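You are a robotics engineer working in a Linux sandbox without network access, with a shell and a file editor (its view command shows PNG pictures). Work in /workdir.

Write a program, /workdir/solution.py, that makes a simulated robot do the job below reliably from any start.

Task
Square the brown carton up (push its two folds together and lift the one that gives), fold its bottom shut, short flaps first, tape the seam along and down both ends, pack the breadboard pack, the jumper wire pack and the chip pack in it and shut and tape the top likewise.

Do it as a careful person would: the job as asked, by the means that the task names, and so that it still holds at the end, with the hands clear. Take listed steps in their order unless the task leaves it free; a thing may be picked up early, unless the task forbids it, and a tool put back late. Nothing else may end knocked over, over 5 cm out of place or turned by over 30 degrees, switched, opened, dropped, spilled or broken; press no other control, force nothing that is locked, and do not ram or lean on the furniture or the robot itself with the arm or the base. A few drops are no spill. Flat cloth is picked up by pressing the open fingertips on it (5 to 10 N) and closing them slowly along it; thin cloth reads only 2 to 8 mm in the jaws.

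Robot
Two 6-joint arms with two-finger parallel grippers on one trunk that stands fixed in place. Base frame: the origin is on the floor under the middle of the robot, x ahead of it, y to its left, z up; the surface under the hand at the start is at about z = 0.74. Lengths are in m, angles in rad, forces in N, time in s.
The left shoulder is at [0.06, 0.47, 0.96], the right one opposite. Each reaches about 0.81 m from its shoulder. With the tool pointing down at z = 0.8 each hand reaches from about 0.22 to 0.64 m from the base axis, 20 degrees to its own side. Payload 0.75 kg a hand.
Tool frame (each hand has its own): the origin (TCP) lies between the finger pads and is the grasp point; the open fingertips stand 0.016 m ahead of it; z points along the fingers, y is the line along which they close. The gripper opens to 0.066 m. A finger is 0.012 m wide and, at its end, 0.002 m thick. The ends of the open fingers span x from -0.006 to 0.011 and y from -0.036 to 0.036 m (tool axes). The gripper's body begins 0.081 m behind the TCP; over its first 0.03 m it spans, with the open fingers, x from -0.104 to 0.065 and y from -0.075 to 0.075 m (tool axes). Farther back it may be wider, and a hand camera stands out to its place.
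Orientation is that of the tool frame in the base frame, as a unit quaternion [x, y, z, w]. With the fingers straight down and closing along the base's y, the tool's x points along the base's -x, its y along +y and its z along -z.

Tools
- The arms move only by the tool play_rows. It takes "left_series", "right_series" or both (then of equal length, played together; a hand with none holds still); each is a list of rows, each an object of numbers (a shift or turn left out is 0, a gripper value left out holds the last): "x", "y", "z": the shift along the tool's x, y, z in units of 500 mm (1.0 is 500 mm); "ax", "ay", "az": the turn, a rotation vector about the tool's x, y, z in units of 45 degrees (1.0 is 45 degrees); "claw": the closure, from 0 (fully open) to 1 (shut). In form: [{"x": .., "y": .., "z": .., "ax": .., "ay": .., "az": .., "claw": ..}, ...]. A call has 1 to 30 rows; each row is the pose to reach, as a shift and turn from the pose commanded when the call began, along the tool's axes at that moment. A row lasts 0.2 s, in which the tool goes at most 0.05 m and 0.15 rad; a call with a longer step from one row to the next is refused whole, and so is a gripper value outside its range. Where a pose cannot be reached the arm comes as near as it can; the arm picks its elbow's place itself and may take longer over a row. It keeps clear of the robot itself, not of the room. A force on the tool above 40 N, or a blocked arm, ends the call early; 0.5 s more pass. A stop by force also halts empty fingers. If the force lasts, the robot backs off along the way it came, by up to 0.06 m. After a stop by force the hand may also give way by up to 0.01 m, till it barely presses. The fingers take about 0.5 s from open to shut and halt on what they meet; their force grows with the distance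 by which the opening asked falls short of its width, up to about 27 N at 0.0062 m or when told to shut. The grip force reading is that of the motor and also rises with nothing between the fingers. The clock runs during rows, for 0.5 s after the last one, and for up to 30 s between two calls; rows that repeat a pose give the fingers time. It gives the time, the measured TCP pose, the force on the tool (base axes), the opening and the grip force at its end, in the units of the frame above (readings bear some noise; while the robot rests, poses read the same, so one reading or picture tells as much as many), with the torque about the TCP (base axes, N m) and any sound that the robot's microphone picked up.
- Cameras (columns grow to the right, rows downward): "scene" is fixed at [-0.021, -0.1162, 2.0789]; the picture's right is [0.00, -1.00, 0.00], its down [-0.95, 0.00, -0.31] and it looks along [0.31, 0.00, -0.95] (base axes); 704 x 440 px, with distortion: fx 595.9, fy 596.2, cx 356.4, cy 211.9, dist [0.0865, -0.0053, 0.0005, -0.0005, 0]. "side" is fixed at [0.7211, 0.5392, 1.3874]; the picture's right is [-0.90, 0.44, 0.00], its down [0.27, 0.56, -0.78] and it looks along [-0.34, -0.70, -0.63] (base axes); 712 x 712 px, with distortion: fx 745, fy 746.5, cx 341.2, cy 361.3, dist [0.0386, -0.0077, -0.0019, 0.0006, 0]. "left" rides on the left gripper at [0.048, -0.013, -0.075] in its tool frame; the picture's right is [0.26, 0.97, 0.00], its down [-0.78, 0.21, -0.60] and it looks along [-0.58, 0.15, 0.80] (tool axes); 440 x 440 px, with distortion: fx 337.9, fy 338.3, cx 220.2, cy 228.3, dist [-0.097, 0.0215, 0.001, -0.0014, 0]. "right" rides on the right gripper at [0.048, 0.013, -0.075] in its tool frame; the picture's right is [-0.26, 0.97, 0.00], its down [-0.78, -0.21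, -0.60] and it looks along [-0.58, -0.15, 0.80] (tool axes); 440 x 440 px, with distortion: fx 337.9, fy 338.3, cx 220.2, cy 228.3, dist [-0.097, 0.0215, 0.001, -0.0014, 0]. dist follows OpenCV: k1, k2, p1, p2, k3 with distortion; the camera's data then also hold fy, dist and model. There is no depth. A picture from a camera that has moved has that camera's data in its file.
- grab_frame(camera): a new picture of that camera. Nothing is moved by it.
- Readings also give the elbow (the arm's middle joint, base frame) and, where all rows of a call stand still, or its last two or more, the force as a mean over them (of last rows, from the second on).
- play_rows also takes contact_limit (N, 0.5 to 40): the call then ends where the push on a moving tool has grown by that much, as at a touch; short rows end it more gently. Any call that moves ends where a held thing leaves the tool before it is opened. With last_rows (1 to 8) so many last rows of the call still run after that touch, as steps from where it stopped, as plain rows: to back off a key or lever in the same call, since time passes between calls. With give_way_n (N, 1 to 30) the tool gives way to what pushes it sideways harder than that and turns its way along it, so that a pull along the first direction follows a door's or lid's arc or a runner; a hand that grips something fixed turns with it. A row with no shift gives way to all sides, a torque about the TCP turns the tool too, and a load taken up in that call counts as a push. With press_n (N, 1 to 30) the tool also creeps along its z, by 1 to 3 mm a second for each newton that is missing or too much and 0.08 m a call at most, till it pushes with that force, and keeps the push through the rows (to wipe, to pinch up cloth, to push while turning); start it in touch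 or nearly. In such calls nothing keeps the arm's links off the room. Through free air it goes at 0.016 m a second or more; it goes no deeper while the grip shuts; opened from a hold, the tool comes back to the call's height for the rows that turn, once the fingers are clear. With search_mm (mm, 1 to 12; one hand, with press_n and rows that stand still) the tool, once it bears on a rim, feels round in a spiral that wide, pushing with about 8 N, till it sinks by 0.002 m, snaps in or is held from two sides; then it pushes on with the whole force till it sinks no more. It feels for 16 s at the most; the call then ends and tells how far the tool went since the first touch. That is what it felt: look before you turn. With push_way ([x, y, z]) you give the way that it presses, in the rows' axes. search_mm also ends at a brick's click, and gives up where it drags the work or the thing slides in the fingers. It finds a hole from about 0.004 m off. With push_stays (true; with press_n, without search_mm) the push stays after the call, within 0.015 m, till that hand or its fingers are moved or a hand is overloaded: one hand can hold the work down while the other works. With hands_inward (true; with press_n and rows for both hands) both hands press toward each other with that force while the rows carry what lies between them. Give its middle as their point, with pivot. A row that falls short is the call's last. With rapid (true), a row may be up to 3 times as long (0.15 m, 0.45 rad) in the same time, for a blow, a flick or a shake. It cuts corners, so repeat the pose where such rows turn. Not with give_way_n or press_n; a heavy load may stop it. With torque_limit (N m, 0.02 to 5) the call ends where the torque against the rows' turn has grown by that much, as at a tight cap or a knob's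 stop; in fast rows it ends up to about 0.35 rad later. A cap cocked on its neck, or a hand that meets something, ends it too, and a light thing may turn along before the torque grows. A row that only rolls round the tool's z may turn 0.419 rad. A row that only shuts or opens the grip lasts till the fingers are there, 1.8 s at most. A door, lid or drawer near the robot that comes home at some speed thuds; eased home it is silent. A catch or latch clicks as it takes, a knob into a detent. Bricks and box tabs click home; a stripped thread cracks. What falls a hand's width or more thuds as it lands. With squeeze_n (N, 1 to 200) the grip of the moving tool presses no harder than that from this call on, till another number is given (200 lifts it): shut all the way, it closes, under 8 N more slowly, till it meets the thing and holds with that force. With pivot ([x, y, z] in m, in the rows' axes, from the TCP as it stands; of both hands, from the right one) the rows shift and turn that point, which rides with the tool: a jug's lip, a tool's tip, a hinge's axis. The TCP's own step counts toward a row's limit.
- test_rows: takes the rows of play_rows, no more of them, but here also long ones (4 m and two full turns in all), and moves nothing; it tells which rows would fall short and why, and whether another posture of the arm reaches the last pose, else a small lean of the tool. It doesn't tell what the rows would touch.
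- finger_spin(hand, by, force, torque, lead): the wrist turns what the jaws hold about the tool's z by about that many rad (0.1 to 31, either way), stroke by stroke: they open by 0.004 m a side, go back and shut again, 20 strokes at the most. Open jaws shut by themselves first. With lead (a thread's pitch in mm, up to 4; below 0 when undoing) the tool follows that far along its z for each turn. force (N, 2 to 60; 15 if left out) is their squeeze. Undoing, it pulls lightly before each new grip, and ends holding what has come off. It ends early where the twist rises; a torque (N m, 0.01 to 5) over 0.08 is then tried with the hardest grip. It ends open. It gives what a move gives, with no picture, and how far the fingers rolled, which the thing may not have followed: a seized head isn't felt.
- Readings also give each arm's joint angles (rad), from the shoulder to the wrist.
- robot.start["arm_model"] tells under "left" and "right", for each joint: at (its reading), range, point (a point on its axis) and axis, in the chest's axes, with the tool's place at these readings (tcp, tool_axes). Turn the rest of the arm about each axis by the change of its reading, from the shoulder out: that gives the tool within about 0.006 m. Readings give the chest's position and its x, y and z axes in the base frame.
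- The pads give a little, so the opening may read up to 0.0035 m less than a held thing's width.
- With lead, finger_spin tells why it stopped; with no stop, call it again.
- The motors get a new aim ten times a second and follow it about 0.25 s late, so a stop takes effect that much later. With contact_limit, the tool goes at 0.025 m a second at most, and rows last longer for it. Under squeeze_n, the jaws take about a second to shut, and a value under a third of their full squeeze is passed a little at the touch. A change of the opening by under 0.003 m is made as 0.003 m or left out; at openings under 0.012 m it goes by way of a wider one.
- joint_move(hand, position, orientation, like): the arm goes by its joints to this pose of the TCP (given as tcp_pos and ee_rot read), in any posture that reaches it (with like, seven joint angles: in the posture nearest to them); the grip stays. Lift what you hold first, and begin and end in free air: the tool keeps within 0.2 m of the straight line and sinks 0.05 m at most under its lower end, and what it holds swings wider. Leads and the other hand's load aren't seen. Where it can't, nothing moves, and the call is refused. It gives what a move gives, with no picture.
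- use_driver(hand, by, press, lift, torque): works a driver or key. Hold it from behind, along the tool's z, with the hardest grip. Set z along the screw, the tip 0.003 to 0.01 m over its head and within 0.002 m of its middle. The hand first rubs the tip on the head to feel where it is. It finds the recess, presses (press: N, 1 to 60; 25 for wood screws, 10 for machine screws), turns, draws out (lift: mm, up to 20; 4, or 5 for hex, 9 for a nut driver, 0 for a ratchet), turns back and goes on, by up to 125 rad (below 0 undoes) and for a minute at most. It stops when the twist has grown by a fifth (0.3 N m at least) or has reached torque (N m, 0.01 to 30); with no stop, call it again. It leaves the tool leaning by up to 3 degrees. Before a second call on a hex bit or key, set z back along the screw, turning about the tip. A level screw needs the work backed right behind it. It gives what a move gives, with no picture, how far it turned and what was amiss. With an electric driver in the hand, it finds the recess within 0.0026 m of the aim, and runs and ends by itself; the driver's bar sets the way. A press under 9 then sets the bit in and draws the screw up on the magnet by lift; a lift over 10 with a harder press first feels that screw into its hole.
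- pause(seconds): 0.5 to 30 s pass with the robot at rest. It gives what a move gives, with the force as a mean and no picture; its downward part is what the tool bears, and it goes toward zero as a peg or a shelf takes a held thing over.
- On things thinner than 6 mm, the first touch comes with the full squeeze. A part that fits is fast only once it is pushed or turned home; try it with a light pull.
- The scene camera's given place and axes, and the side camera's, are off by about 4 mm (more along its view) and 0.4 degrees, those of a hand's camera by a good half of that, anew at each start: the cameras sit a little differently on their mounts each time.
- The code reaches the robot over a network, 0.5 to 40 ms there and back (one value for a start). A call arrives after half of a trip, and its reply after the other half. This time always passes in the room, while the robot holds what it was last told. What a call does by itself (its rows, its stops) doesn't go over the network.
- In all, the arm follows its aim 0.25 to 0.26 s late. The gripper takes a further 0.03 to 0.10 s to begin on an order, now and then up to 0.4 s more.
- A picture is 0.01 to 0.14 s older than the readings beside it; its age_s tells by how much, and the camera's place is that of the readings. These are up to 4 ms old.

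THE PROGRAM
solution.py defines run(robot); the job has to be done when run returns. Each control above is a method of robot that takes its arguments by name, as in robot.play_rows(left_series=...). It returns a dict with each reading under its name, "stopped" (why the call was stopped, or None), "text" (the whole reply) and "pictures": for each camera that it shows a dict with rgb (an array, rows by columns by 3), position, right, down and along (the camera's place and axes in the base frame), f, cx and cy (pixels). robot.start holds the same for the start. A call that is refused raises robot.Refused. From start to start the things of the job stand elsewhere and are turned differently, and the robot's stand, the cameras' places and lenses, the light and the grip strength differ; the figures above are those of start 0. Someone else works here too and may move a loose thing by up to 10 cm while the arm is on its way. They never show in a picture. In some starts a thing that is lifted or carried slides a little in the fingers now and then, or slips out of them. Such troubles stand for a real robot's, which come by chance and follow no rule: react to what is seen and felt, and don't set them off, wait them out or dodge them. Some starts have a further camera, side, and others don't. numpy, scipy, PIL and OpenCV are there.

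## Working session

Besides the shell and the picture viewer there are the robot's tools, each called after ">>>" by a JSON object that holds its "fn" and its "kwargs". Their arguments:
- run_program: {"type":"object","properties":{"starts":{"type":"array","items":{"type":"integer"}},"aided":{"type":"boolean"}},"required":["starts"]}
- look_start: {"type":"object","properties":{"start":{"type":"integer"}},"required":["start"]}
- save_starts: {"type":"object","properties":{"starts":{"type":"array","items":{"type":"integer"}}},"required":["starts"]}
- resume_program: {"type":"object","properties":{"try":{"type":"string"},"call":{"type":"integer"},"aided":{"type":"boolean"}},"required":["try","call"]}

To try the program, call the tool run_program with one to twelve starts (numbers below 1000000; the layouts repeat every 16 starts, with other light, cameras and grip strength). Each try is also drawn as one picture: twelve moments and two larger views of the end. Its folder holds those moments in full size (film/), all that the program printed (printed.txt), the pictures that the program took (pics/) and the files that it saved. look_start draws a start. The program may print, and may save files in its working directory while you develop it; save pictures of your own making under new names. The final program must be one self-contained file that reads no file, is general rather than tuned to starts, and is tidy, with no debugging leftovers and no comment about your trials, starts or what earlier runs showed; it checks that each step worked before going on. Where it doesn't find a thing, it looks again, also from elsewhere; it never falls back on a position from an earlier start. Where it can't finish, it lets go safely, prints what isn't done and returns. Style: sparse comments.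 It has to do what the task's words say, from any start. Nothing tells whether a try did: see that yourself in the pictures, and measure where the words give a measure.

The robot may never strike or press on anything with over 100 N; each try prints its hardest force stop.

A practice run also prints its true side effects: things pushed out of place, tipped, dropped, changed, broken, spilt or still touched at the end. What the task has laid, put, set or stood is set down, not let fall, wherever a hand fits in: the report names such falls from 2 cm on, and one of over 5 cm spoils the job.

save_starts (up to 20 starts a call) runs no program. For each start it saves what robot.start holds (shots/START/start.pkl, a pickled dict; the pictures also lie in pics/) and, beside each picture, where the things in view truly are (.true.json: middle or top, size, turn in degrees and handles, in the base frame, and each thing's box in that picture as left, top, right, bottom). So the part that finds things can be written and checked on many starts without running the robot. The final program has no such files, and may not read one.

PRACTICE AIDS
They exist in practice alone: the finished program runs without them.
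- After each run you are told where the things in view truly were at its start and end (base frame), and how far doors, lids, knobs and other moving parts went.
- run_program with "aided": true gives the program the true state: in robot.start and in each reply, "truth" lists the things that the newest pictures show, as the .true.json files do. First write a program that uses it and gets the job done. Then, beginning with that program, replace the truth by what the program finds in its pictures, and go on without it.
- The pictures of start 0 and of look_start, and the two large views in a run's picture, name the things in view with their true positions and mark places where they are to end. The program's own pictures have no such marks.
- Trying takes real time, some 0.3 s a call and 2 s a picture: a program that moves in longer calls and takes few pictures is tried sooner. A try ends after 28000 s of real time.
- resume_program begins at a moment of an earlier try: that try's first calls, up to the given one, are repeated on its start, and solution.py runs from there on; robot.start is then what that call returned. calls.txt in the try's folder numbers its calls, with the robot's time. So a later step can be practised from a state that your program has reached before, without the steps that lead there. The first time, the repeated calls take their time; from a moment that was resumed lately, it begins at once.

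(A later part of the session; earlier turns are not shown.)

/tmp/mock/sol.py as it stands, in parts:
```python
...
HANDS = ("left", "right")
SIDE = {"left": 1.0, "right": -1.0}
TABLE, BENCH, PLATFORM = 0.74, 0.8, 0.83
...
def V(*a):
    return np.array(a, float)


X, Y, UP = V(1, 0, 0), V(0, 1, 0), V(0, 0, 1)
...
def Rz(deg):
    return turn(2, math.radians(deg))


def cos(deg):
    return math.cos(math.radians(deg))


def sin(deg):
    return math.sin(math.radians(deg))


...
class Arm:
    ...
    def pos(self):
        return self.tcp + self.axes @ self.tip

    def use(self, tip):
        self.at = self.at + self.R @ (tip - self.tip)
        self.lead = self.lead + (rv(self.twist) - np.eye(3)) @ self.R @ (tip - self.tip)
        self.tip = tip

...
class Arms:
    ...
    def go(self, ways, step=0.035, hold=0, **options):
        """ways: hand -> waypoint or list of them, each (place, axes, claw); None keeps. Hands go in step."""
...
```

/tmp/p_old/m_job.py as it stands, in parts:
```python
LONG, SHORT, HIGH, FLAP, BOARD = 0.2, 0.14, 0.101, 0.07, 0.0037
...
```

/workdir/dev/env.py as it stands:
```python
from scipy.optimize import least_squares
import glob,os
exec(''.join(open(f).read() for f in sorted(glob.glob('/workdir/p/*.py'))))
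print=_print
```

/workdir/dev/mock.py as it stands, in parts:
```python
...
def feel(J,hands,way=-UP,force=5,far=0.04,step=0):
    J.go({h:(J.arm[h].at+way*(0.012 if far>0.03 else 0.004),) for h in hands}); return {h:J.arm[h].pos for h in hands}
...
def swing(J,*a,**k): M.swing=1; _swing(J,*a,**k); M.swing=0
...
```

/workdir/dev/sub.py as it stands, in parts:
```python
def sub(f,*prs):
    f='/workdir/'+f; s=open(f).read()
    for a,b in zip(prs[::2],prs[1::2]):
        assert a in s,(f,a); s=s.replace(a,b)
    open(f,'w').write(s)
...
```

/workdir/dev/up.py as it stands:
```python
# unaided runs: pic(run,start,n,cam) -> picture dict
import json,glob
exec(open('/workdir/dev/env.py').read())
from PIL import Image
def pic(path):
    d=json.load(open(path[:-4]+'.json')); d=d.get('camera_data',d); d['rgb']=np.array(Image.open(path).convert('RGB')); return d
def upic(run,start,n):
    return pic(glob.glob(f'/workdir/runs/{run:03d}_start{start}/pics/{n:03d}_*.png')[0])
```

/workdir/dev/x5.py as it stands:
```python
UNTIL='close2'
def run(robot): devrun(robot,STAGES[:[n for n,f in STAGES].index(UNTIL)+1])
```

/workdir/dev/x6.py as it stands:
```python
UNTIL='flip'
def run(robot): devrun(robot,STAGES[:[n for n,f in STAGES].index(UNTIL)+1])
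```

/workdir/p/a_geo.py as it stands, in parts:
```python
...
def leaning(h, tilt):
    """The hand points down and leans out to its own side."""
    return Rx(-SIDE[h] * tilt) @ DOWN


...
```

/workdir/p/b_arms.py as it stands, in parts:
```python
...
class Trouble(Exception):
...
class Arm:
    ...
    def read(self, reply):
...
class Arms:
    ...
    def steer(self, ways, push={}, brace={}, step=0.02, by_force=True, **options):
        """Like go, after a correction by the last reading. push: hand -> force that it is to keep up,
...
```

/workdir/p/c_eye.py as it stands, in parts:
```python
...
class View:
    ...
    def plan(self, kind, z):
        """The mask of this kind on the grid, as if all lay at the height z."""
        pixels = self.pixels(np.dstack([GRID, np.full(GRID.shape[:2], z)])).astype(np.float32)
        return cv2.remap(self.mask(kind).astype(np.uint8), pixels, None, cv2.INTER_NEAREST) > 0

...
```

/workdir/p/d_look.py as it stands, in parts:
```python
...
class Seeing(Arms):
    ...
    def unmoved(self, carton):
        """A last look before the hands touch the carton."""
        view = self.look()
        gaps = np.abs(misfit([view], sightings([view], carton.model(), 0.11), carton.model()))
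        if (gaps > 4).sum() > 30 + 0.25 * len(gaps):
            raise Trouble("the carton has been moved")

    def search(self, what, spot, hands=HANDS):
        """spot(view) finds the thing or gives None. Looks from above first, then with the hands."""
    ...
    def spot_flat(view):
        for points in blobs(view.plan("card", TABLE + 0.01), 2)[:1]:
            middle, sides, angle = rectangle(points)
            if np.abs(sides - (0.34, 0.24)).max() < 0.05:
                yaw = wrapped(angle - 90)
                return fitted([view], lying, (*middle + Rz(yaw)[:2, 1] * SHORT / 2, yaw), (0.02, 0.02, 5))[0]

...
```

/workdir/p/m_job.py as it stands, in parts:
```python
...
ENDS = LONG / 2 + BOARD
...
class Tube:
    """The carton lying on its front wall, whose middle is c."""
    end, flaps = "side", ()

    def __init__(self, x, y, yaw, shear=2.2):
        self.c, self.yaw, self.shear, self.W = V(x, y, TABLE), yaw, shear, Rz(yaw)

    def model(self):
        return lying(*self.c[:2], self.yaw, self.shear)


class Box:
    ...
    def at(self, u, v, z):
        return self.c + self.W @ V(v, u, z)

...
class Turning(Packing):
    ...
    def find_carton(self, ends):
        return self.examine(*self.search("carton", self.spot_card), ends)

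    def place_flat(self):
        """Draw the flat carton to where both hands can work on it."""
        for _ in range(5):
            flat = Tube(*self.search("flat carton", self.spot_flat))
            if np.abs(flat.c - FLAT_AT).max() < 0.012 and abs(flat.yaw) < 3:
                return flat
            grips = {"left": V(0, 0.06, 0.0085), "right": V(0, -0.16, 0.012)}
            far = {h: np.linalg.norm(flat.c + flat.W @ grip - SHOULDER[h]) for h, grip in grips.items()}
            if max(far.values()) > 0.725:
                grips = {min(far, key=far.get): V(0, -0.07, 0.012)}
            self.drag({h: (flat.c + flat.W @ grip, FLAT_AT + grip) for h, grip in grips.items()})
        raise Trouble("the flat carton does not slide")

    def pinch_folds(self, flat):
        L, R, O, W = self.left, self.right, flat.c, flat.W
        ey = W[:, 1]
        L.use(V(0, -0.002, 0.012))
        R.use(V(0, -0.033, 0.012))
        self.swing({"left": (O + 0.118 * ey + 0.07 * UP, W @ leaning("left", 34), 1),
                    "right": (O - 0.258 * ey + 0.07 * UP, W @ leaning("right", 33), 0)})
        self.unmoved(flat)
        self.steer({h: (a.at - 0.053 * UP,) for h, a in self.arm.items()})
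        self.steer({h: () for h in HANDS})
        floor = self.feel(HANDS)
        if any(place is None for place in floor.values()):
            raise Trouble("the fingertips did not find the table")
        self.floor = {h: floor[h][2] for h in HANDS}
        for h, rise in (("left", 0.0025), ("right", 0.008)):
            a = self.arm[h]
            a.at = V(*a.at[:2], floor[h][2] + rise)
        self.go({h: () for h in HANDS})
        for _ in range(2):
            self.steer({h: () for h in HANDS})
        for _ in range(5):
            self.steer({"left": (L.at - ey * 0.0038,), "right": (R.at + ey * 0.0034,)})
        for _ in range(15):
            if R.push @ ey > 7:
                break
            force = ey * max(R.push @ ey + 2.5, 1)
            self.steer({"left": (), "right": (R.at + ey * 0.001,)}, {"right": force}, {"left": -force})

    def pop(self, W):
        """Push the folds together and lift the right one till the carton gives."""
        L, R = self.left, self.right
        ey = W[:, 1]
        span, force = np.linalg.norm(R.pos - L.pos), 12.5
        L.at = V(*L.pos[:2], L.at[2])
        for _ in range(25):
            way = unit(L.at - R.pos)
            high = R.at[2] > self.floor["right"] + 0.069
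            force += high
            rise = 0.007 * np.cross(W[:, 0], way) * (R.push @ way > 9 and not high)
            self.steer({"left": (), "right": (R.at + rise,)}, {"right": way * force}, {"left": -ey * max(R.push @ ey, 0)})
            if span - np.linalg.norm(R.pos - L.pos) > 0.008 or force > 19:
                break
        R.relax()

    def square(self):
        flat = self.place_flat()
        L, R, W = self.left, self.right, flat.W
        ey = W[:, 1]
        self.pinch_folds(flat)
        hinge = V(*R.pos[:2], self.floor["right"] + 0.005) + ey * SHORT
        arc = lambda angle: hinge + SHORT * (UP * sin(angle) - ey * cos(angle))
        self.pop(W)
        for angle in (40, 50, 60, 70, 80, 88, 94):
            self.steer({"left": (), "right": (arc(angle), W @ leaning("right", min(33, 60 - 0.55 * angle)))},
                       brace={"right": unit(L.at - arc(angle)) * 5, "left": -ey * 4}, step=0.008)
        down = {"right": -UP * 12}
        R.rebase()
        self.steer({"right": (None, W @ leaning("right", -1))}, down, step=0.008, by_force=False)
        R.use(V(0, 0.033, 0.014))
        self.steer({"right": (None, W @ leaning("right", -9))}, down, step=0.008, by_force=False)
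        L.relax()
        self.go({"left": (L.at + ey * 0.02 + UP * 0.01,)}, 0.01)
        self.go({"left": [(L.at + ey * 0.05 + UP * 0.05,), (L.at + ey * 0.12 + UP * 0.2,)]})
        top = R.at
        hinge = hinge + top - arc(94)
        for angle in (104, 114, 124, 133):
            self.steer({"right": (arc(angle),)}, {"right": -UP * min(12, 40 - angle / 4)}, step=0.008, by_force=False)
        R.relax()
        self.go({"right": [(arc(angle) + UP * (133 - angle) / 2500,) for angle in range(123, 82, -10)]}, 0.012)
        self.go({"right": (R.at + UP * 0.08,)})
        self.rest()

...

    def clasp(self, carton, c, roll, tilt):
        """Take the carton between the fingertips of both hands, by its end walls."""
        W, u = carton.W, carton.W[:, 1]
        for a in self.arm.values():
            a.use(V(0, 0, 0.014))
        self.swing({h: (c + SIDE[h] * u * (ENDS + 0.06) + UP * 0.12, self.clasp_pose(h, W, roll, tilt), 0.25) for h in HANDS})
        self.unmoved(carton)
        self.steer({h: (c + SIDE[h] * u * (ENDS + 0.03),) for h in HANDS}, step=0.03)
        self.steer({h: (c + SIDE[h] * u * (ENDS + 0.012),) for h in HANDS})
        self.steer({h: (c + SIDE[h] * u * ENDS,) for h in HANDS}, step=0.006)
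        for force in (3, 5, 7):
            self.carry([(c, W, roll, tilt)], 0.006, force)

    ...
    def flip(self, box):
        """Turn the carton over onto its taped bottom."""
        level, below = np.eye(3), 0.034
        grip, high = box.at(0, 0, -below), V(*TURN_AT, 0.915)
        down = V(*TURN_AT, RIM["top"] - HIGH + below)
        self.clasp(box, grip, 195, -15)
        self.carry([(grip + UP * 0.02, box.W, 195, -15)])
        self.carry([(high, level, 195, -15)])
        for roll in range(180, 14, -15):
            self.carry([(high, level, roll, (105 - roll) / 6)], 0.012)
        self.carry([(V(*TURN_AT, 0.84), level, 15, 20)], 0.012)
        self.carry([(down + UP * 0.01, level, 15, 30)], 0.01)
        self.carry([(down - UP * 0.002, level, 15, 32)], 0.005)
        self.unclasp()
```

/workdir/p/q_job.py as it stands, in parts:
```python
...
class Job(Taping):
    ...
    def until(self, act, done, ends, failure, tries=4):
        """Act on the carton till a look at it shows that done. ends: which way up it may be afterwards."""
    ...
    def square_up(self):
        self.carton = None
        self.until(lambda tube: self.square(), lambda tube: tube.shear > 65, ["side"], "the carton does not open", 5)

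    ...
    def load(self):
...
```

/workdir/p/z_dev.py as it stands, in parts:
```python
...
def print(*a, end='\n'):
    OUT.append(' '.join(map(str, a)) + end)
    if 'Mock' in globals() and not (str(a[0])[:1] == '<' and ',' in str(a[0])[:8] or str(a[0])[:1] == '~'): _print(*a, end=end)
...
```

```bash
cd /workdir && cat > dev/edge.py <<'E'
import glob,os
exec(open('/workdir/dev/up.py').read())
for d in sorted(glob.glob('/workdir/runs/112_start*')+glob.glob('/workdir/runs/107_start*')+glob.glob('/workdir/runs/101_start*'),key=lambda d:int(d.split('start')[1].split('.')[0])%16):
    if not os.path.isdir(d): continue
    fs=sorted(glob.glob(f'{d}/pics/*_scene.png'))
    v=View(pic(fs[2]))
    b=GRID[v.plan('bench',BENCH)&(np.abs(GRID[...,0]-0.36)<0.1)&(GRID[...,1]>0.15)][:,1]
    fl=[Seeing.spot_flat(View(pic(f))) for f in fs[3:14]]
    fl=[f for f in fl if f is not None]
    s=int(d.split('start')[1]); print(s%16,s,np.percentile(b,[0.5,2]).round(3), np.round(fl[-1],3))
E
python3 dev/edge.py; grep -A4 "== square" runs/108_start82/dev.txt | cut -c1-200
```

```text
0 96 [0.252 0.254] [  0.478  -0.087 -91.07 ]
0 80 [0.258 0.262] [ 0.343 -0.037  1.682]
== square 104
drag 2 113
<pop@144> lw=29 | 341,-51,743 y-89 t1 | L 337,49,750 e 1,-1,1 P 0,-11,0 | R 344,-274,816 e 0,0,0 P -1,12,-1 
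[side] 344,-77 y2 s81  T err -2,-0,1 <@168> lw=81 | 346,-77,742 y-89 t0 
== stand 168Traceback (most recent call last):
  File "/workdir/dev/edge.py", line 10, in <module>
    s=int(d.split('start')[1]); print(s%16,s,np.percentile(b,[0.5,2]).round(3), np.round(fl[-1],3))
                                             ~~~~~~~~~~~~~^^^^^^^^^^^
    return _quantile_unchecked(
        a, q, axis, out, overwrite_input, method, keepdims, weights)
    return _ureduce(a,
                    func=_quantile_ureduce_func,
    ...<5 lines>...
                    overwrite_input=overwrite_input,
                    method=method)
    r = func(a, **kwargs)
    result = _quantile(arr,
                       quantiles=q,
    ...<2 lines>...
                       out=out,
                       weights=wgt)
    slices_having_nans = np.isnan(arr[-1, ...])
                                  ~~~^^^^^^^^^
IndexError: index -1 is out of bounds for axis 0 with size 0
```

```bash
cd /workdir && cat > dev/edge.py <<'E'
import glob,os
exec(open('/workdir/dev/up.py').read())
for d in sorted(glob.glob('/workdir/runs/112_start*')+glob.glob('/workdir/runs/107_start*')+glob.glob('/workdir/runs/101_start*'),key=lambda d:int(d.split('start')[1].split('.')[0])%16):
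    if not os.path.isdir(d): continue
    fs=sorted(glob.glob(f'{d}/pics/*_scene.png'))
    out=[]
    for f in fs[2:16]:
        x=Seeing.spot_flat(View(pic(f)))
        if x is not None and abs(x[2])<30 and (not out or np.abs(x-out[-1])[:2].max()>0.002): out.append(x)
    s=int(d.split('start')[1]); print(s%16,s,*[(np.round(x*(1000,1000,1))).astype(int) for x in out])
E
time python3 dev/edge.py
```

```text
0 96 [ 335 -123  -12] [ 334 -126  -12] [ 335 -123  -12] [351 -46   0]
0 80 [ 329 -117  -12] [343 -38   2]
0 64 [ 321 -127  -12] [338 -50   0]
1 97 [ 414 -153   17] [341 -48   0]
1 81 [ 423 -154   17] [347 -48   0]
2 98 [ 368 -163    0] [345 -50   1]
2 82 [ 357 -162    0] [332 -49   2]
3 99 [493 -41  17] [353 -41   2] [352 -24   2] [354 -24   2] [351 -24   2] [337 -76   1] [336 -72   1]
3 83 [493 -45  17] [358 -45   1] [345 -44   0] [326 -79   2] [322 -75   0]
4 100 [ 366 -108    0] [341 -46   2]
4 84 [ 367 -106    0] [ 367 -103    0] [344 -41   1]
5 85 [ 500 -101    4] [500 -99   4] [356 -44   0]
6 86 [ 316 -122   -1] [ 316 -125   -1] [ 316 -122   -1] [ 316 -124   -1] [345 -51   0]
6 70 [ 321 -116   -1] [347 -45   2] [399 -44  -3] [386 -75   0]
7 103 [ 362 -156  -23] [ 363 -154  -24] [ 362 -156  -23] [ 363 -154  -24] [341 -52   2] [364 -83   3]
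7 87 [ 373 -158  -24] [349 -56   2]
8 88 [ 364 -115    0] [342 -51   1]
8 72 [ 357 -105    0]
9 89 [ 388 -123  -21] [337 -45   1]
9 73 [ 383 -118  -21] [332 -38   0]
10 90 [ 345 -125   23] [341 -49   1] [341 -47   1]
10 74 [ 344 -125   23] [340 -52   1] [391  19   0] [375  19   5]
11 91 [ 413 -112  -14] [345 -58   0] [350 -39   0] [353 -89  -1] [364 -88  -2] [362 -81   1]
11 75 [421 -95 -14] [349 -39   0]
12 92 [ 355 -138   16] [341 -53   2]
12 76 [ 351 -141   17] [337 -54   2]
13 93 [ 421 -207   -5]
13 77 [ 424 -203   -5] [316 -48  16] [331 -39   0]
14 94 [491 -82  -7] [350 -39  -1] [350 -36  -1]
14 78 [489 -84  -7] [348 -39   0]
15 95 [ 415 -173    3] [333 -61   2]
15 79 [ 416 -165    4] [332 -48   1]
real	0m38.067s
user	0m35.535s
sys	0m2.231s
```

```bash
cd /workdir
python3 - <<'E'
exec(open('dev/sub.py').read())
sub('p/m_job.py',
'''        self.go({"left": (L.at + ey * 0.02 + UP * 0.01,)}, 0.01)
        self.go({"left": [(L.at + ey * 0.05 + UP * 0.05,), (L.at + ey * 0.12 + UP * 0.2,)]})
''','''        self.go({"left": (L.at + ey * 0.016 + UP * 0.025,)}, 0.01)
        self.go({"left": [(L.at + ey * 0.025 + UP * 0.045,), (L.at + ey * 0.12 + UP * 0.185,)]})
''',
'''    def clasp(self, carton, c, roll, tilt):
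        """Take the carton between the fingertips of both hands, by its end walls."""
''','''    def clasp(self, carton, c, roll, tilt, slope=0.0):
        """Take the carton between the fingertips of both hands, by its end walls. They come in down this slope."""
''',
'''        self.steer({h: (c + SIDE[h] * u * (ENDS + 0.03),) for h in HANDS}, step=0.03)
        self.steer({h: (c + SIDE[h] * u * (ENDS + 0.012),) for h in HANDS})
        self.steer({h: (c + SIDE[h] * u * ENDS,) for h in HANDS}, step=0.006)
''','''        for gap, step in ((0.03, 0.03), (0.012, 0.02), (0, 0.006)):
            self.steer({h: (c + SIDE[h] * u * (ENDS + gap) + UP * slope * gap,) for h in HANDS}, step=step)
''',
'''self.clasp(box, grip, 195, -15)''','''self.clasp(box, grip, 195, -15, slope=0.6)''',
'''    def place_flat(self):
        """Draw the flat carton to where both hands can work on it."""
        for _ in range(5):
            flat = Tube(*self.search("flat carton", self.spot_flat))
''','''    def place_flat(self, ajar):
        """Draw the flat or partly opened carton to where both hands can work on it."""
        for _ in range(5):
            flat = self.find_carton(["side"]) if ajar else Tube(*self.search("flat carton", self.spot_flat))
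''',
'''        ey = W[:, 1]
        L.use(V(0, -0.002, 0.012))
        R.use(V(0, -0.033, 0.012))
        self.swing({"left": (O + 0.118 * ey + 0.07 * UP, W @ leaning("left", 34), 1),
                    "right": (O - 0.258 * ey + 0.07 * UP, W @ leaning("right", 33), 0)})
        self.unmoved(flat)
        self.steer({h: (a.at - 0.053 * UP,) for h, a in self.arm.items()})
        self.steer({h: () for h in HANDS})
        floor = self.feel(HANDS)
        if any(place is None for place in floor.values()):
            raise Trouble("the fingertips did not find the table")
        self.floor = {h: floor[h][2] for h in HANDS}
        for h, rise in (("left", 0.0025), ("right", 0.008)):
            a = self.arm[h]
            a.at = V(*a.at[:2], floor[h][2] + rise)
        self.go({h: () for h in HANDS})
''','''        ey = W[:, 1]
        L.use(V(0, -0.002, 0.012))
        R.use(V(0, -0.033, 0.012))
        self.swing({"left": (O + 0.118 * ey + 0.07 * UP, W @ leaning("left", 34), 1),
                    "right": (O - 0.258 * ey + 0.07 * UP + flat.lift, W @ leaning("right", 33), 0)})
        self.unmoved(flat)
        self.steer({h: (a.at - 0.053 * UP,) for h, a in self.arm.items()})
        self.steer({h: () for h in HANDS})
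        floor = self.feel(["left"] if flat.ajar else HANDS)
        if any(place is None for place in floor.values()):
            raise Trouble("the fingertips did not find the table")
        self.floor = floor["right"][2] if "right" in floor else TABLE
        L.at = V(*L.at[:2], floor["left"][2] + 0.0025)
        R.at = V(*R.at[:2], self.floor + (flat.lift[2] if flat.ajar else 0.008))
        self.go({h: () for h in HANDS})
''',
'''        for _ in range(15):
            if R.push @ ey > 7:
''','''        for _ in range(15):
            if flat.ajar or R.push @ ey > 7:
''',
'''self.floor["right"] + 0.069''','''self.floor + 0.069''',
'''    def square(self):
        flat = self.place_flat()
''','''    def square(self, tube):
        flat = self.place_flat(tube is not None and tube.ajar)
''',
'''        hinge = V(*R.pos[:2], self.floor["right"] + 0.005) + ey * SHORT
''','''        hinge = V(*(R.pos - flat.lift)[:2], self.floor + 0.005) + ey * SHORT
''',
'''        self.pop(W)
        for angle in (40, 50, 60, 70, 80, 88, 94):
''','''        if not flat.ajar:
            self.pop(W)
        for angle in (angle for angle in (40, 50, 60, 70, 80, 88, 94) if angle > flat.shear):
''',
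'''    """The carton lying on its front wall, whose middle is c."""''','''    """The carton lying on its front wall, whose middle is c. lift: how far its right fold has come from lying flat."""''',
'''self.c, self.yaw, self.shear, self.W = V(x, y, TABLE), yaw, shear, Rz(yaw)
''','''self.c, self.yaw, self.shear, self.W = V(x, y, TABLE), yaw, shear, Rz(yaw)
        self.ajar = shear > 10
        self.lift = self.W @ V(0, 1 - cos(shear), sin(shear)) * SHORT * self.ajar
''')
sub('p/q_job.py','self.until(lambda tube: self.square(), ','self.until(self.square, ')
E
grep -n "self.floor" p/*.py; python3 dev/mock.py dev/x5.py 6 2>&1 | tail -5; ./mk dev/x6.py
```

```text
p/m_job.py:133:        self.floor = floor["right"][2] if "right" in floor else TABLE
p/m_job.py:135:        R.at = V(*R.at[:2], self.floor + (flat.lift[2] if flat.ajar else 0.008))
p/m_job.py:155:            high = R.at[2] > self.floor + 0.069
p/m_job.py:168:        hinge = V(*(R.pos - flat.lift)[:2], self.floor + 0.005) + ey * SHORT
6 t=140 calls 108 pics 17 EXC TypeError('<lambda>() takes 1 positional argument but 2 were given') [('<lambda>', 1979), ('square_up', 1813), ('until', 1785), ('attempt', 1774), ('new', 113)] call 125 clear_table:lchip=-3@44
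```

```bash
cd /workdir && grep -n "square" dev/mock.py; sed -i 's/\(.square.[^l]*lambda J\):/\1,*a:/; s/square=lambda J:/square=lambda J,*a:/' dev/mock.py; grep -n "square" dev/mock.py; python3 dev/mock.py dev/x5.py 6 2>&1 | tail -3;  ./mk dev/x6.py
```

```text
3:from scipy.optimize import least_squares
3:from scipy.optimize import least_squares
6 t=140 calls 108 pics 17 EXC TypeError('<lambda>() takes 1 positional argument but 2 were given') [('<lambda>', 1979), ('square_up', 1813), ('until', 1785), ('attempt', 1774), ('new', 113)] call 125 clear_table:lchip=-3@44
```

```bash
cd /workdir && grep -n "pop\|pinch\|place_flat\|after(" dev/mock.py | cut -c1-260; sed -n 105,116p dev/mock.py | cut -c1-260
```

```text
62:            k=s.held.pop(h)[0]
113:        if after: after(J,*a,**k)
Arms.swing=swing
def hook(name,after=None,before=None):
    if not hasattr(Job,name): return
    old=getattr(Job,name)
    def new(J,*a,**k):
        M.J=J; keep=M.stage; M.stage=name.replace('fold_','') if name not in('drag','carry','travel') else keep
        if before: before(J,*a,**k)
        r=old(J,*a,**k)
        if after: after(J,*a,**k)
        M.stage=keep; return r
    setattr(Job,name,new)
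def cal(J):
```

```bash
cd /workdir && grep -n "hook(" dev/mock.py | cut -c1-300
```

```text
106:def hook(name,after=None,before=None):
```

```bash
cd /workdir && sed -n 116,160p dev/mock.py | cut -c1-260; grep -rn "hook('square\|hook(\"square" dev/*.py | cut -c1-250
```

```text
def cal(J):
    M.J=J
    for h,a in J.arm.items(): J.errors[h][:6]=a.offsets=M.off[h]; a.base=J.base_shift(h,J.errors[h]); a.read(J.reply); J.travel(h,a.posture(REST[h],DOWN))
Job.calibrate=cal
exec(open('/workdir/dev/hooks.py').read())
for n in map(int,sys.argv[2].split(',')) if sys.argv[2]!='all' else range(16):
    M=Mock(n); o=io.StringIO(); t0=time.time()
    with contextlib.redirect_stdout(o): run(M)
    o=o.getvalue(); print(n,f"t={M.r['time_s']:.0f} calls {M.calls} pics {M.pics}",*[l for l in o.splitlines() if l.startswith(('EXC','Not','!!'))],' '.join(f'{k}={v*(100 if k[-3:] in("ing","lim","ump") else 1000):.0f}@{n}' for k,(v,n) in M.warn.items()))
    if 'v' in sys.argv: print(o)
dev/hooks.py:21:hook('travel'); hook('drag',dragged); hook('clear_table'); hook('place_flat'); hook('square',lambda J:M.lie(*FLAT_AT[:2],0,84)); hook('around'); hook('retreat')
```

```bash
cd /workdir && sed -i "s/hook('square',lambda J:/hook('square',lambda J,*a:/" dev/hooks.py; python3 dev/mock.py dev/x5.py 6 2>&1 | tail -3 | cut -c1-600;  ./mk dev/x6.py
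```

```text
6 t=769 calls 462 pics 97 Not 340,-135 38.0 Not 340,-135 38.0 clear_table:lchip=-3@44 long:lbox=1@186 long:rbox=-2@202 end_strip:rlean=-48@240 end_strip:rsing=6@240 end_strip:hands=8@250 load2:lbox=-2@378 long2:lbox=1@463 long2:rbox=-2@476 end_strip2:rlean=-48@513 end_strip2:rsing=6@513 end_strip2:hands=5@523 end_strip2:rplatform=8@530
```

>>> {"fn": "run_program", "kwargs": {"starts": [103,93,82], "aided": true}}

```text
start 103: the program ran to its end; ended at 565 s after 386 calls; force stops 0; side effects: none; picture: runs/114_start103/film.png
truly, at the start (base frame, m): brown carton middle [0.362, -0.149, 0.742], turned -113.0 degrees; breadboard pack middle [0.525, -0.008, 0.75], turned -11.0 degrees; brown carton inside top [0.321, -0.132, 0.813], turned -113.0 degrees; jumper wire pack middle [0.411, 0.019, 0.753], turned -162.0 degrees; chip pack middle [0.388, 0.096, 0.752], turned 8.0 degrees; brown carton back wall middle [0.306, -0.278, 0.751], turned to 178.0 degrees (shut 90.0, open 0.0); brown carton back top flap middle [0.386, -0.312, 0.751], turned to 0.0 degrees (shut 90.0, open 0.0); brown carton back bottom flap middle [0.227, -0.244, 0.751], turned to 0.0 degrees (shut 90.0, open 0.0); brown carton left wall middle [0.374, -0.122, 0.748], turned to 2.0 degrees (shut 90.0, open 0.0); brown carton front top flap middle [0.441, -0.184, 0.742], turned to 0.0 degrees (shut 90.0, open 0.0); brown carton left top flap middle [0.45, -0.154, 0.748], turned to 0.0 degrees (shut 90.0, open 0.0); brown carton front bottom flap middle [0.283, -0.115, 0.742], turned to 0.0 degrees (shut 90.0, open 0.0); brown carton left bottom flap middle [0.298, -0.089, 0.748], turned to 0.0 degrees (shut 90.0, open 0.0); red tape gun middle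 [0.499, -0.485, 0.769], turned 15.0 degrees
truly, at the end (base frame, m): brown carton middle [0.441, -0.08, 0.792], turned -91.0 degrees; breadboard pack middle [0.376, 0.562, 0.81], turned 0.0 degrees; brown carton inside top [0.369, -0.078, 0.748], turned -91.0 degrees; jumper wire pack middle [0.375, 0.476, 0.813], turned 180.0 degrees; chip pack middle [0.375, 0.392, 0.812], turned 0.0 degrees; brown carton left top flap middle [0.371, 0.021, 0.875], turned to 1.3 degrees (shut 90.0, open 0.0); brown carton right top flap middle [0.367, -0.181, 0.875], turned to 1.4 degrees (shut 90.0, open 0.0); brown carton left wall middle [0.371, 0.022, 0.792], turned to 88.5 degrees (shut 90.0, open 0.0); brown carton back top flap middle [0.297, -0.079, 0.879], turned to 0.2 degrees (shut 90.0, open 0.0); brown carton right wall middle [0.366, -0.181, 0.792], turned to 88.5 degrees (shut 90.0, open 0.0); red tape gun middle [0.5, -0.487, 0.769], turned 14.0 degrees; red meter lead middle [0.57, 0.358, 0.806]; black meter lead middle [0.577, 0.356, 0.806]; brown carton front top flap middle [0.44, -0.08, 0.879], turned to 0.7 degrees (shut 90.0, open 0.0); brown carton left bottom flap middle [0.371, -0.013, 0.745], turned to 89.7 degrees (shut 90.0, open 0.0); brown carton back wall middle [0.297, -0.079, 0.792], turned to 91.5 degrees (shut 90.0, open 0.0)
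truly, parts that move: brown carton back wall turns from 90 (shut) to 0 (open) degrees: 178 at the start, 45 to 178 on the way, 91.5 at the end; brown carton back top flap turns from 90 (shut) to 0 (open) degrees: 0 at the start, -0.9 to 3.8 on the way, 0.2 at the end; brown carton back bottom flap turns from 90 (shut) to 0 (open) degrees: 0 at the start, -1.6 to 90.3 on the way, 90 at the end; brown carton left wall turns from 90 (shut) to 0 (open) degrees: 2 at the start, 2 to 135 on the way, 88.5 at the end; brown carton front top flap turns from 90 (shut) to 0 (open) degrees: 0 at the start, -0.5 to 7.6 on the way, 0.7 at the end; brown carton left top flap turns from 90 (shut) to 0 (open) degrees: 0 at the start, 0 to 2.8 on the way, 1.3 at the end; brown carton front bottom flap turns from 90 (shut) to 0 (open) degrees: 0 at the start, -0.1 to 90.3 on the way, 90.1 at the end; brown carton left bottom flap turns from 90 (shut) to 0 (open) degrees: 0 at the start, 0 to 132.5 on the way, 89.7 at the end

start 93: the program ran to its end; ended at 585 s after 397 calls; force stops 0; side effects: none; picture: runs/114_start93/film.png
truly, at the start (base frame, m): brown carton middle [0.432, -0.21, 0.742], turned -94.0 degrees; breadboard pack middle [0.604, 0.08, 0.75], turned 175.0 degrees; brown carton inside top [0.388, -0.207, 0.813], turned -94.0 degrees; jumper wire pack middle [0.517, -0.019, 0.753], turned 87.0 degrees; chip pack middle [0.371, 0.066, 0.752], turned 15.0 degrees; brown carton back wall middle [0.422, -0.349, 0.751], turned to 178.0 degrees (shut 90.0, open 0.0); brown carton back bottom flap middle [0.335, -0.343, 0.751], turned to 0.0 degrees (shut 90.0, open 0.0); brown carton front bottom flap middle [0.346, -0.203, 0.742],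 turned to 0.0 degrees (shut 90.0, open 0.0); brown carton left wall middle [0.435, -0.18, 0.748], turned to 2.0 degrees (shut 90.0, open 0.0); brown carton left bottom flap middle [0.353, -0.174, 0.748], turned to 0.0 degrees (shut 90.0, open 0.0); brown carton back top flap middle [0.508, -0.356, 0.751], turned to 0.0 degrees (shut 90.0, open 0.0); brown carton front top flap middle [0.518, -0.217, 0.742], turned to 0.0 degrees (shut 90.0, open 0.0); cement power resistor middle [0.54, 0.655, 0.804], turned -93.0 degrees; brown carton left top flap middle [0.517, -0.186, 0.748], turned to 0.0 degrees (shut 90.0, open 0.0); calculator plus key middle [0.542, 0.74, 0.816], slid to -0.0 (shut 0.0, open 0.002); calculator equals key middle [0.542, 0.763, 0.816], slid to -0.0 (shut 0.0, open 0.002)
truly, at the end (base frame, m): brown carton middle [0.429, -0.081, 0.792], turned -92.0 degrees; breadboard pack middle [0.376, 0.562, 0.81], turned -179.0 degrees; brown carton inside top [0.357, -0.079, 0.748], turned -92.0 degrees; jumper wire pack middle [0.376, 0.476, 0.813], turned -179.0 degrees; chip pack middle [0.373, 0.389, 0.812], turned 0.0 degrees; brown carton left top flap middle [0.36, 0.02, 0.875], turned to 0.4 degrees (shut 90.0, open 0.0); brown carton right top flap middle [0.355, -0.182, 0.875], turned to 1.4 degrees (shut 90.0, open 0.0); red tape gun middle [0.423, -0.537, 0.769], turned 16.0 degrees; brown carton left wall middle [0.36, 0.02, 0.792], turned to 88.2 degrees (shut 90.0, open 0.0); brown carton right wall middle [0.355, -0.183, 0.792], turned to 88.2 degrees (shut 90.0, open 0.0); brown carton back top flap middle [0.286, -0.082, 0.879], turned to 0.3 degrees (shut 90.0, open 0.0); brown carton front top flap middle [0.428, -0.081, 0.879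], turned to 1.1 degrees (shut 90.0, open 0.0); brown carton left bottom flap middle [0.36, -0.015, 0.745], turned to 89.7 degrees (shut 90.0, open 0.0); brown carton back wall middle [0.285, -0.082, 0.792], turned to 91.8 degrees (shut 90.0, open 0.0)
truly, parts that move: brown carton back wall turns from 90 (shut) to 0 (open) degrees: 178 at the start, 45 to 178 on the way, 91.8 at the end; brown carton back bottom flap turns from 90 (shut) to 0 (open) degrees: 0 at the start, -1.2 to 90.4 on the way, 90 at the end; brown carton front bottom flap turns from 90 (shut) to 0 (open) degrees: 0 at the start, -0.9 to 90.4 on the way, 90.1 at the end; brown carton left wall turns from 90 (shut) to 0 (open) degrees: 2 at the start, 2 to 135 on the way, 88.2 at the end; brown carton left bottom flap turns from 90 (shut) to 0 (open) degrees: 0 at the start, 0 to 135.1 on the way, 89.7 at the end; brown carton back top flap turns from 90 (shut) to 0 (open) degrees: 0 at the start, -0.7 to 5.6 on the way, 0.3 at the end; brown carton front top flap turns from 90 (shut) to 0 (open) degrees: 0 at the start, -1.5 to 6 on the way, 1.1 at the end; brown carton left top flap turns from 90 (shut) to 0 (open) degrees: 0 at the start, 0 to 0.4 on the way, 0.4 at the end

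start 82: the program ran to its end; ended at 623 s after 428 calls; force stops 1, the hardest at 40 N; side effects: none; picture: runs/114_start82/film.png
truly, at the start (base frame, m): brown carton middle [0.365, -0.16, 0.742], turned -90.0 degrees; breadboard pack middle [0.525, 0.026, 0.75], turned -21.0 degrees; brown carton inside top [0.32, -0.16, 0.813], turned -90.0 degrees; jumper wire pack middle [0.411, 0.013, 0.753], turned -95.0 degrees; chip pack middle [0.282, -0.017, 0.752], turned -14.0 degrees; brown carton left wall middle [0.365, -0.13, 0.748], turned to 2.0 degrees (shut 90.0, open 0.0); brown carton back wall middle [0.365, -0.3, 0.751], turned to 178.0 degrees (shut 90.0, open 0.0); brown carton left bottom flap middle [0.283, -0.13, 0.748], turned to 0.0 degrees (shut 90.0, open 0.0); brown carton back top flap middle [0.451, -0.3, 0.751], turned to 0.0 degrees (shut 90.0, open 0.0); red tape gun middle [0.414, -0.511, 0.769], turned 10.0 degrees; brown carton left top flap middle [0.447, -0.13, 0.748], turned to 0.0 degrees (shut 90.0, open 0.0); brown carton back bottom flap middle [0.279, -0.3, 0.751], turned to 0.0 degrees (shut 90.0, open 0.0); brown carton front bottom flap middle [0.279, -0.16, 0.742], turned to 0.0 degrees (shut 90.0, open 0.0); brown carton front top flap middle [0.451, -0.16, 0.742], turned to 0.0 degrees (shut 90.0, open 0.0); red meter lead middle [0.57, 0.358, 0.806]; black meter lead middle [0.576, 0.356, 0.806]
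truly, at the end (base frame, m): brown carton middle [0.437, -0.081, 0.792], turned -92.0 degrees; breadboard pack middle [0.381, 0.564, 0.81], turned 0.0 degrees; brown carton inside top [0.365, -0.079, 0.748], turned -92.0 degrees; jumper wire pack middle [0.379, 0.477, 0.813], turned 0.0 degrees; chip pack middle [0.376, 0.391, 0.812], turned 0.0 degrees; brown carton left top flap middle [0.369, 0.02, 0.875], turned to 1.4 degrees (shut 90.0, open 0.0); brown carton right top flap middle [0.362, -0.182, 0.875], turned to 0.9 degrees (shut 90.0, open 0.0); red tape gun middle [0.417, -0.522, 0.769], turned 9.0 degrees; brown carton left wall middle [0.369, 0.021, 0.792], turned to 88.4 degrees (shut 90.0, open 0.0); brown carton right wall middle [0.362, -0.182, 0.792], turned to 88.4 degrees (shut 90.0, open 0.0); brown carton back top flap middle [0.294, -0.08, 0.879], turned to 0.5 degrees (shut 90.0, open 0.0); red meter lead middle [0.57, 0.358, 0.806]; black meter lead middle [0.576, 0.356, 0.806]; brown carton front top flap middle [0.437, -0.081, 0.879], turned to 0.9 degrees (shut 90.0, open 0.0); brown carton left bottom flap middle [0.368, -0.014, 0.746], turned to 89.8 degrees (shut 90.0, open 0.0); brown carton back wall middle [0.294, -0.08, 0.792], turned to 91.6 degrees (shut 90.0, open 0.0)
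truly, parts that move: brown carton left wall turns from 90 (shut) to 0 (open) degrees: 2 at the start, 2 to 135 on the way, 88.4 at the end; brown carton back wall turns from 90 (shut) to 0 (open) degrees: 178 at the start, 45 to 178 on the way, 91.6 at the end; brown carton left bottom flap turns from 90 (shut) to 0 (open) degrees: 0 at the start, 0 to 132.8 on the way, 89.8 at the end; brown carton back top flap turns from 90 (shut) to 0 (open) degrees: 0 at the start, -0.9 to 3.2 on the way, 0.5 at the end; brown carton left top flap turns from 90 (shut) to 0 (open) degrees: 0 at the start, 0 to 2.3 on the way, 1.4 at the end; brown carton back bottom flap turns from 90 (shut) to 0 (open) degrees: 0 at the start, -0.8 to 90.4 on the way, 90 at the end; brown carton front bottom flap turns from 90 (shut) to 0 (open) degrees: 0 at the start, -0.9 to 90.4 on the way, 90.1 at the end; brown carton front top flap turns from 90 (shut) to 0 (open) degrees: 0 at the start, -0.1 to 7.6 on the way, 0.9 at the end
!!@308 a move was stopped: stopped in row 16 (right hand): the held thing lef [('seal', 1840), ('end_strip', 1736), ('return_gun', 1552), ('swing', 38
!!@337 a move was stopped: stopped in row 5 (right hand): the force on the to [('lay_out_gun', 1526), ('move_gun', 1579)]
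```

```bash
cd /workdir; cat > dev/fz.py <<'E'
import pickle,sys,numpy as np
for r in sys.argv[1:]:
    L=pickle.load(open(f'runs/{r}/log.pkl','rb')); M=pickle.load(open(f'runs/{r}/marks.pkl','rb'))
    st=sorted((v[0],k) for k,v in M.items() if not k.isdigit()); print(r,st)
    for stage in ('square','stand','flip'):
        out=[]
        for e in L:
            if e[0]!='move' or [k for n,k in st if n<e[3]][-1]!=stage: continue
            f=np.array(e[2]['left_contact_force'])
            if f[2]>9 or abs(f[1])>15: out.append(f'{e[3]}:{f.round(0).astype(int).tolist()}')
        print(' ',stage,*out)
E
python3 dev/fz.py 114_start103 114_start93 114_start82; cut -c1-220 runs/114_start82/dev.txt | sed -n '/== close/,$p' | grep -v '^<[-0-9]' | head -50
```

```text
114_start103 [(0, 'cal'), (47, 'park'), (107, 'square'), (172, 'stand'), (199, 'short'), (218, 'close'), (331, 'flip'), (386, 'end')]
  square 111:[-3, 7, 14] 127:[-8, 10, 16] 142:[-3, 16, 4] 143:[-2, 15, 2]
  stand
  flip
114_start93 [(0, 'cal'), (45, 'park'), (114, 'square'), (187, 'stand'), (214, 'short'), (233, 'close'), (342, 'flip'), (397, 'end')]
  square 127:[-1, 2, 15] 128:[-5, 5, 15] 129:[-4, 3, 12] 130:[1, -6, 11] 170:[0, 15, 0]
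  stand
  flip
114_start82 [(0, 'cal'), (46, 'park'), (104, 'square'), (167, 'stand'), (194, 'short'), (213, 'close'), (373, 'flip'), (428, 'end')]
  square 108:[-6, 12, 15] 123:[-6, 8, 10] 136:[-2, 16, 2]
  stand
  flip
== close 213
[bottom] 341,-137 y37 s93 90,90,90,90 T.............. err -3,0,-0 <@251> bbf=90 fbf=90 lbf=90 lw=88 rbf=90 | 286,-179,861 y-53 t90 
<gun@257> ('448,-495', 'y10 s0') true 414,-511,769 y10 t0 err -0,-2
roller 1,-0,-4
~<-120,-47,-52@276> ro 1,-118,-47 sl -1,1,0 e 1,3,3 P -3,8,5 w18 | 3,-2,-1 37
~<-112,-20,-52@279> ro 4,-119,-38 sl -1,0,7 e -2,0,-4 P -2,8,6 w37 | 3,-2,-1 37
~<-111,-6,-52@280> ro 6,-119,-18 sl -4,-2,9 e 1,-3,-2 P -2,7,6 w44 | 3,-2,-1 37
~<-82,12,18@284> ro 4,-89,12 sl -1,0,1 e 3,0,4 P -1,0,-7 w18 | 3,-2,-1 37
~<-45,12,14@285> ro 1,-58,12 sl -1,-1,1 e 4,-7,4 P 1,2,-8 w18 | 3,-2,-1 37
~~<30,12,12@291> ro -3,21,12 sl -2,-1,1 e 1,-2,4 P 1,3,-8 w18 | 3,-2,-1 37
~~<96,12,14@292> ro 1,86,12 sl -0,-1,1 e 2,-3,4 P 1,3,-8 w18 | 3,-2,-1 37
~<115,-10,82@297> ro -2,114,-23 sl 1,-3,-5 e 1,-1,0 P -0,-4,4 w29 | 3,-2,-1 37
~<117,-47,82@300> ro -2,114,-49 sl 3,-6,-7 e 1,0,4 P 2,-0,3 w33 | 3,-2,-1 37
snap<144,70,15@304> ro 9,142,68 sl 0,-1,-4 e 2,4,2 P -2,-3,3 w26 | 3,-2,-1 37
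STOP@308 stopped in row 16 (right hand): the held thing left the tool; the comm
Trying again: a move was stopped: stopped in row 16 (right hand): the held thing left the tool; the commanded pose is now the measured one.
!!@308 a move was stopped: stopped in row 16 (right hand): the held thing lef [('seal', 1840), ('end_strip', 1736), ('return_gun', 1552), ('swing', 387)]
[bottom] 343,-139 y37 s94 91,90,90,90 T############## err -2,-1,-0 <@324> bbf=90 fbf=90 lbf=90 lw=88 rbf=90 | 286,-179,861 y-53 t90 
<gun@334> ('462,-585', 'y20 s0') true 431,-606,769 y20 t0 err 1,-2
STOP@337 stopped in row 5 (right hand): the force on the tool passed its limit 
Trying again: a move was stopped: stopped in row 5 (right hand): the force on the tool passed its limit at 40 N (the readings are from after the stop); the commanded pose is now the measured one.
!!@337 a move was stopped: stopped in row 5 (right hand): the force on the to [('lay_out_gun', 1526), ('move_gun', 1579)]
<gun@357> ('462,-585', 'y20 s0') true 431,-606,769 y20 t0 err 1,-2
moved 366
<gun@372> ('452,-507', 'y9 s0') true 417,-522,769 y9 t0 err 0,-2
== flip 373
[bottom] 344,-79 y1 s92 90,90,90,90 T############## err -1,1,0 <@394> bbf=90 fbf=90 lbf=90 lw=88 rbf=90 | 273,-79,861 y-89 t90 
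[top] 365,-81 y-2 s88 2,1,0,4 T.............. err -0,-0,0 <@428> lbf=90 lw=88 | 437,-81,792 y-92 t90 
```

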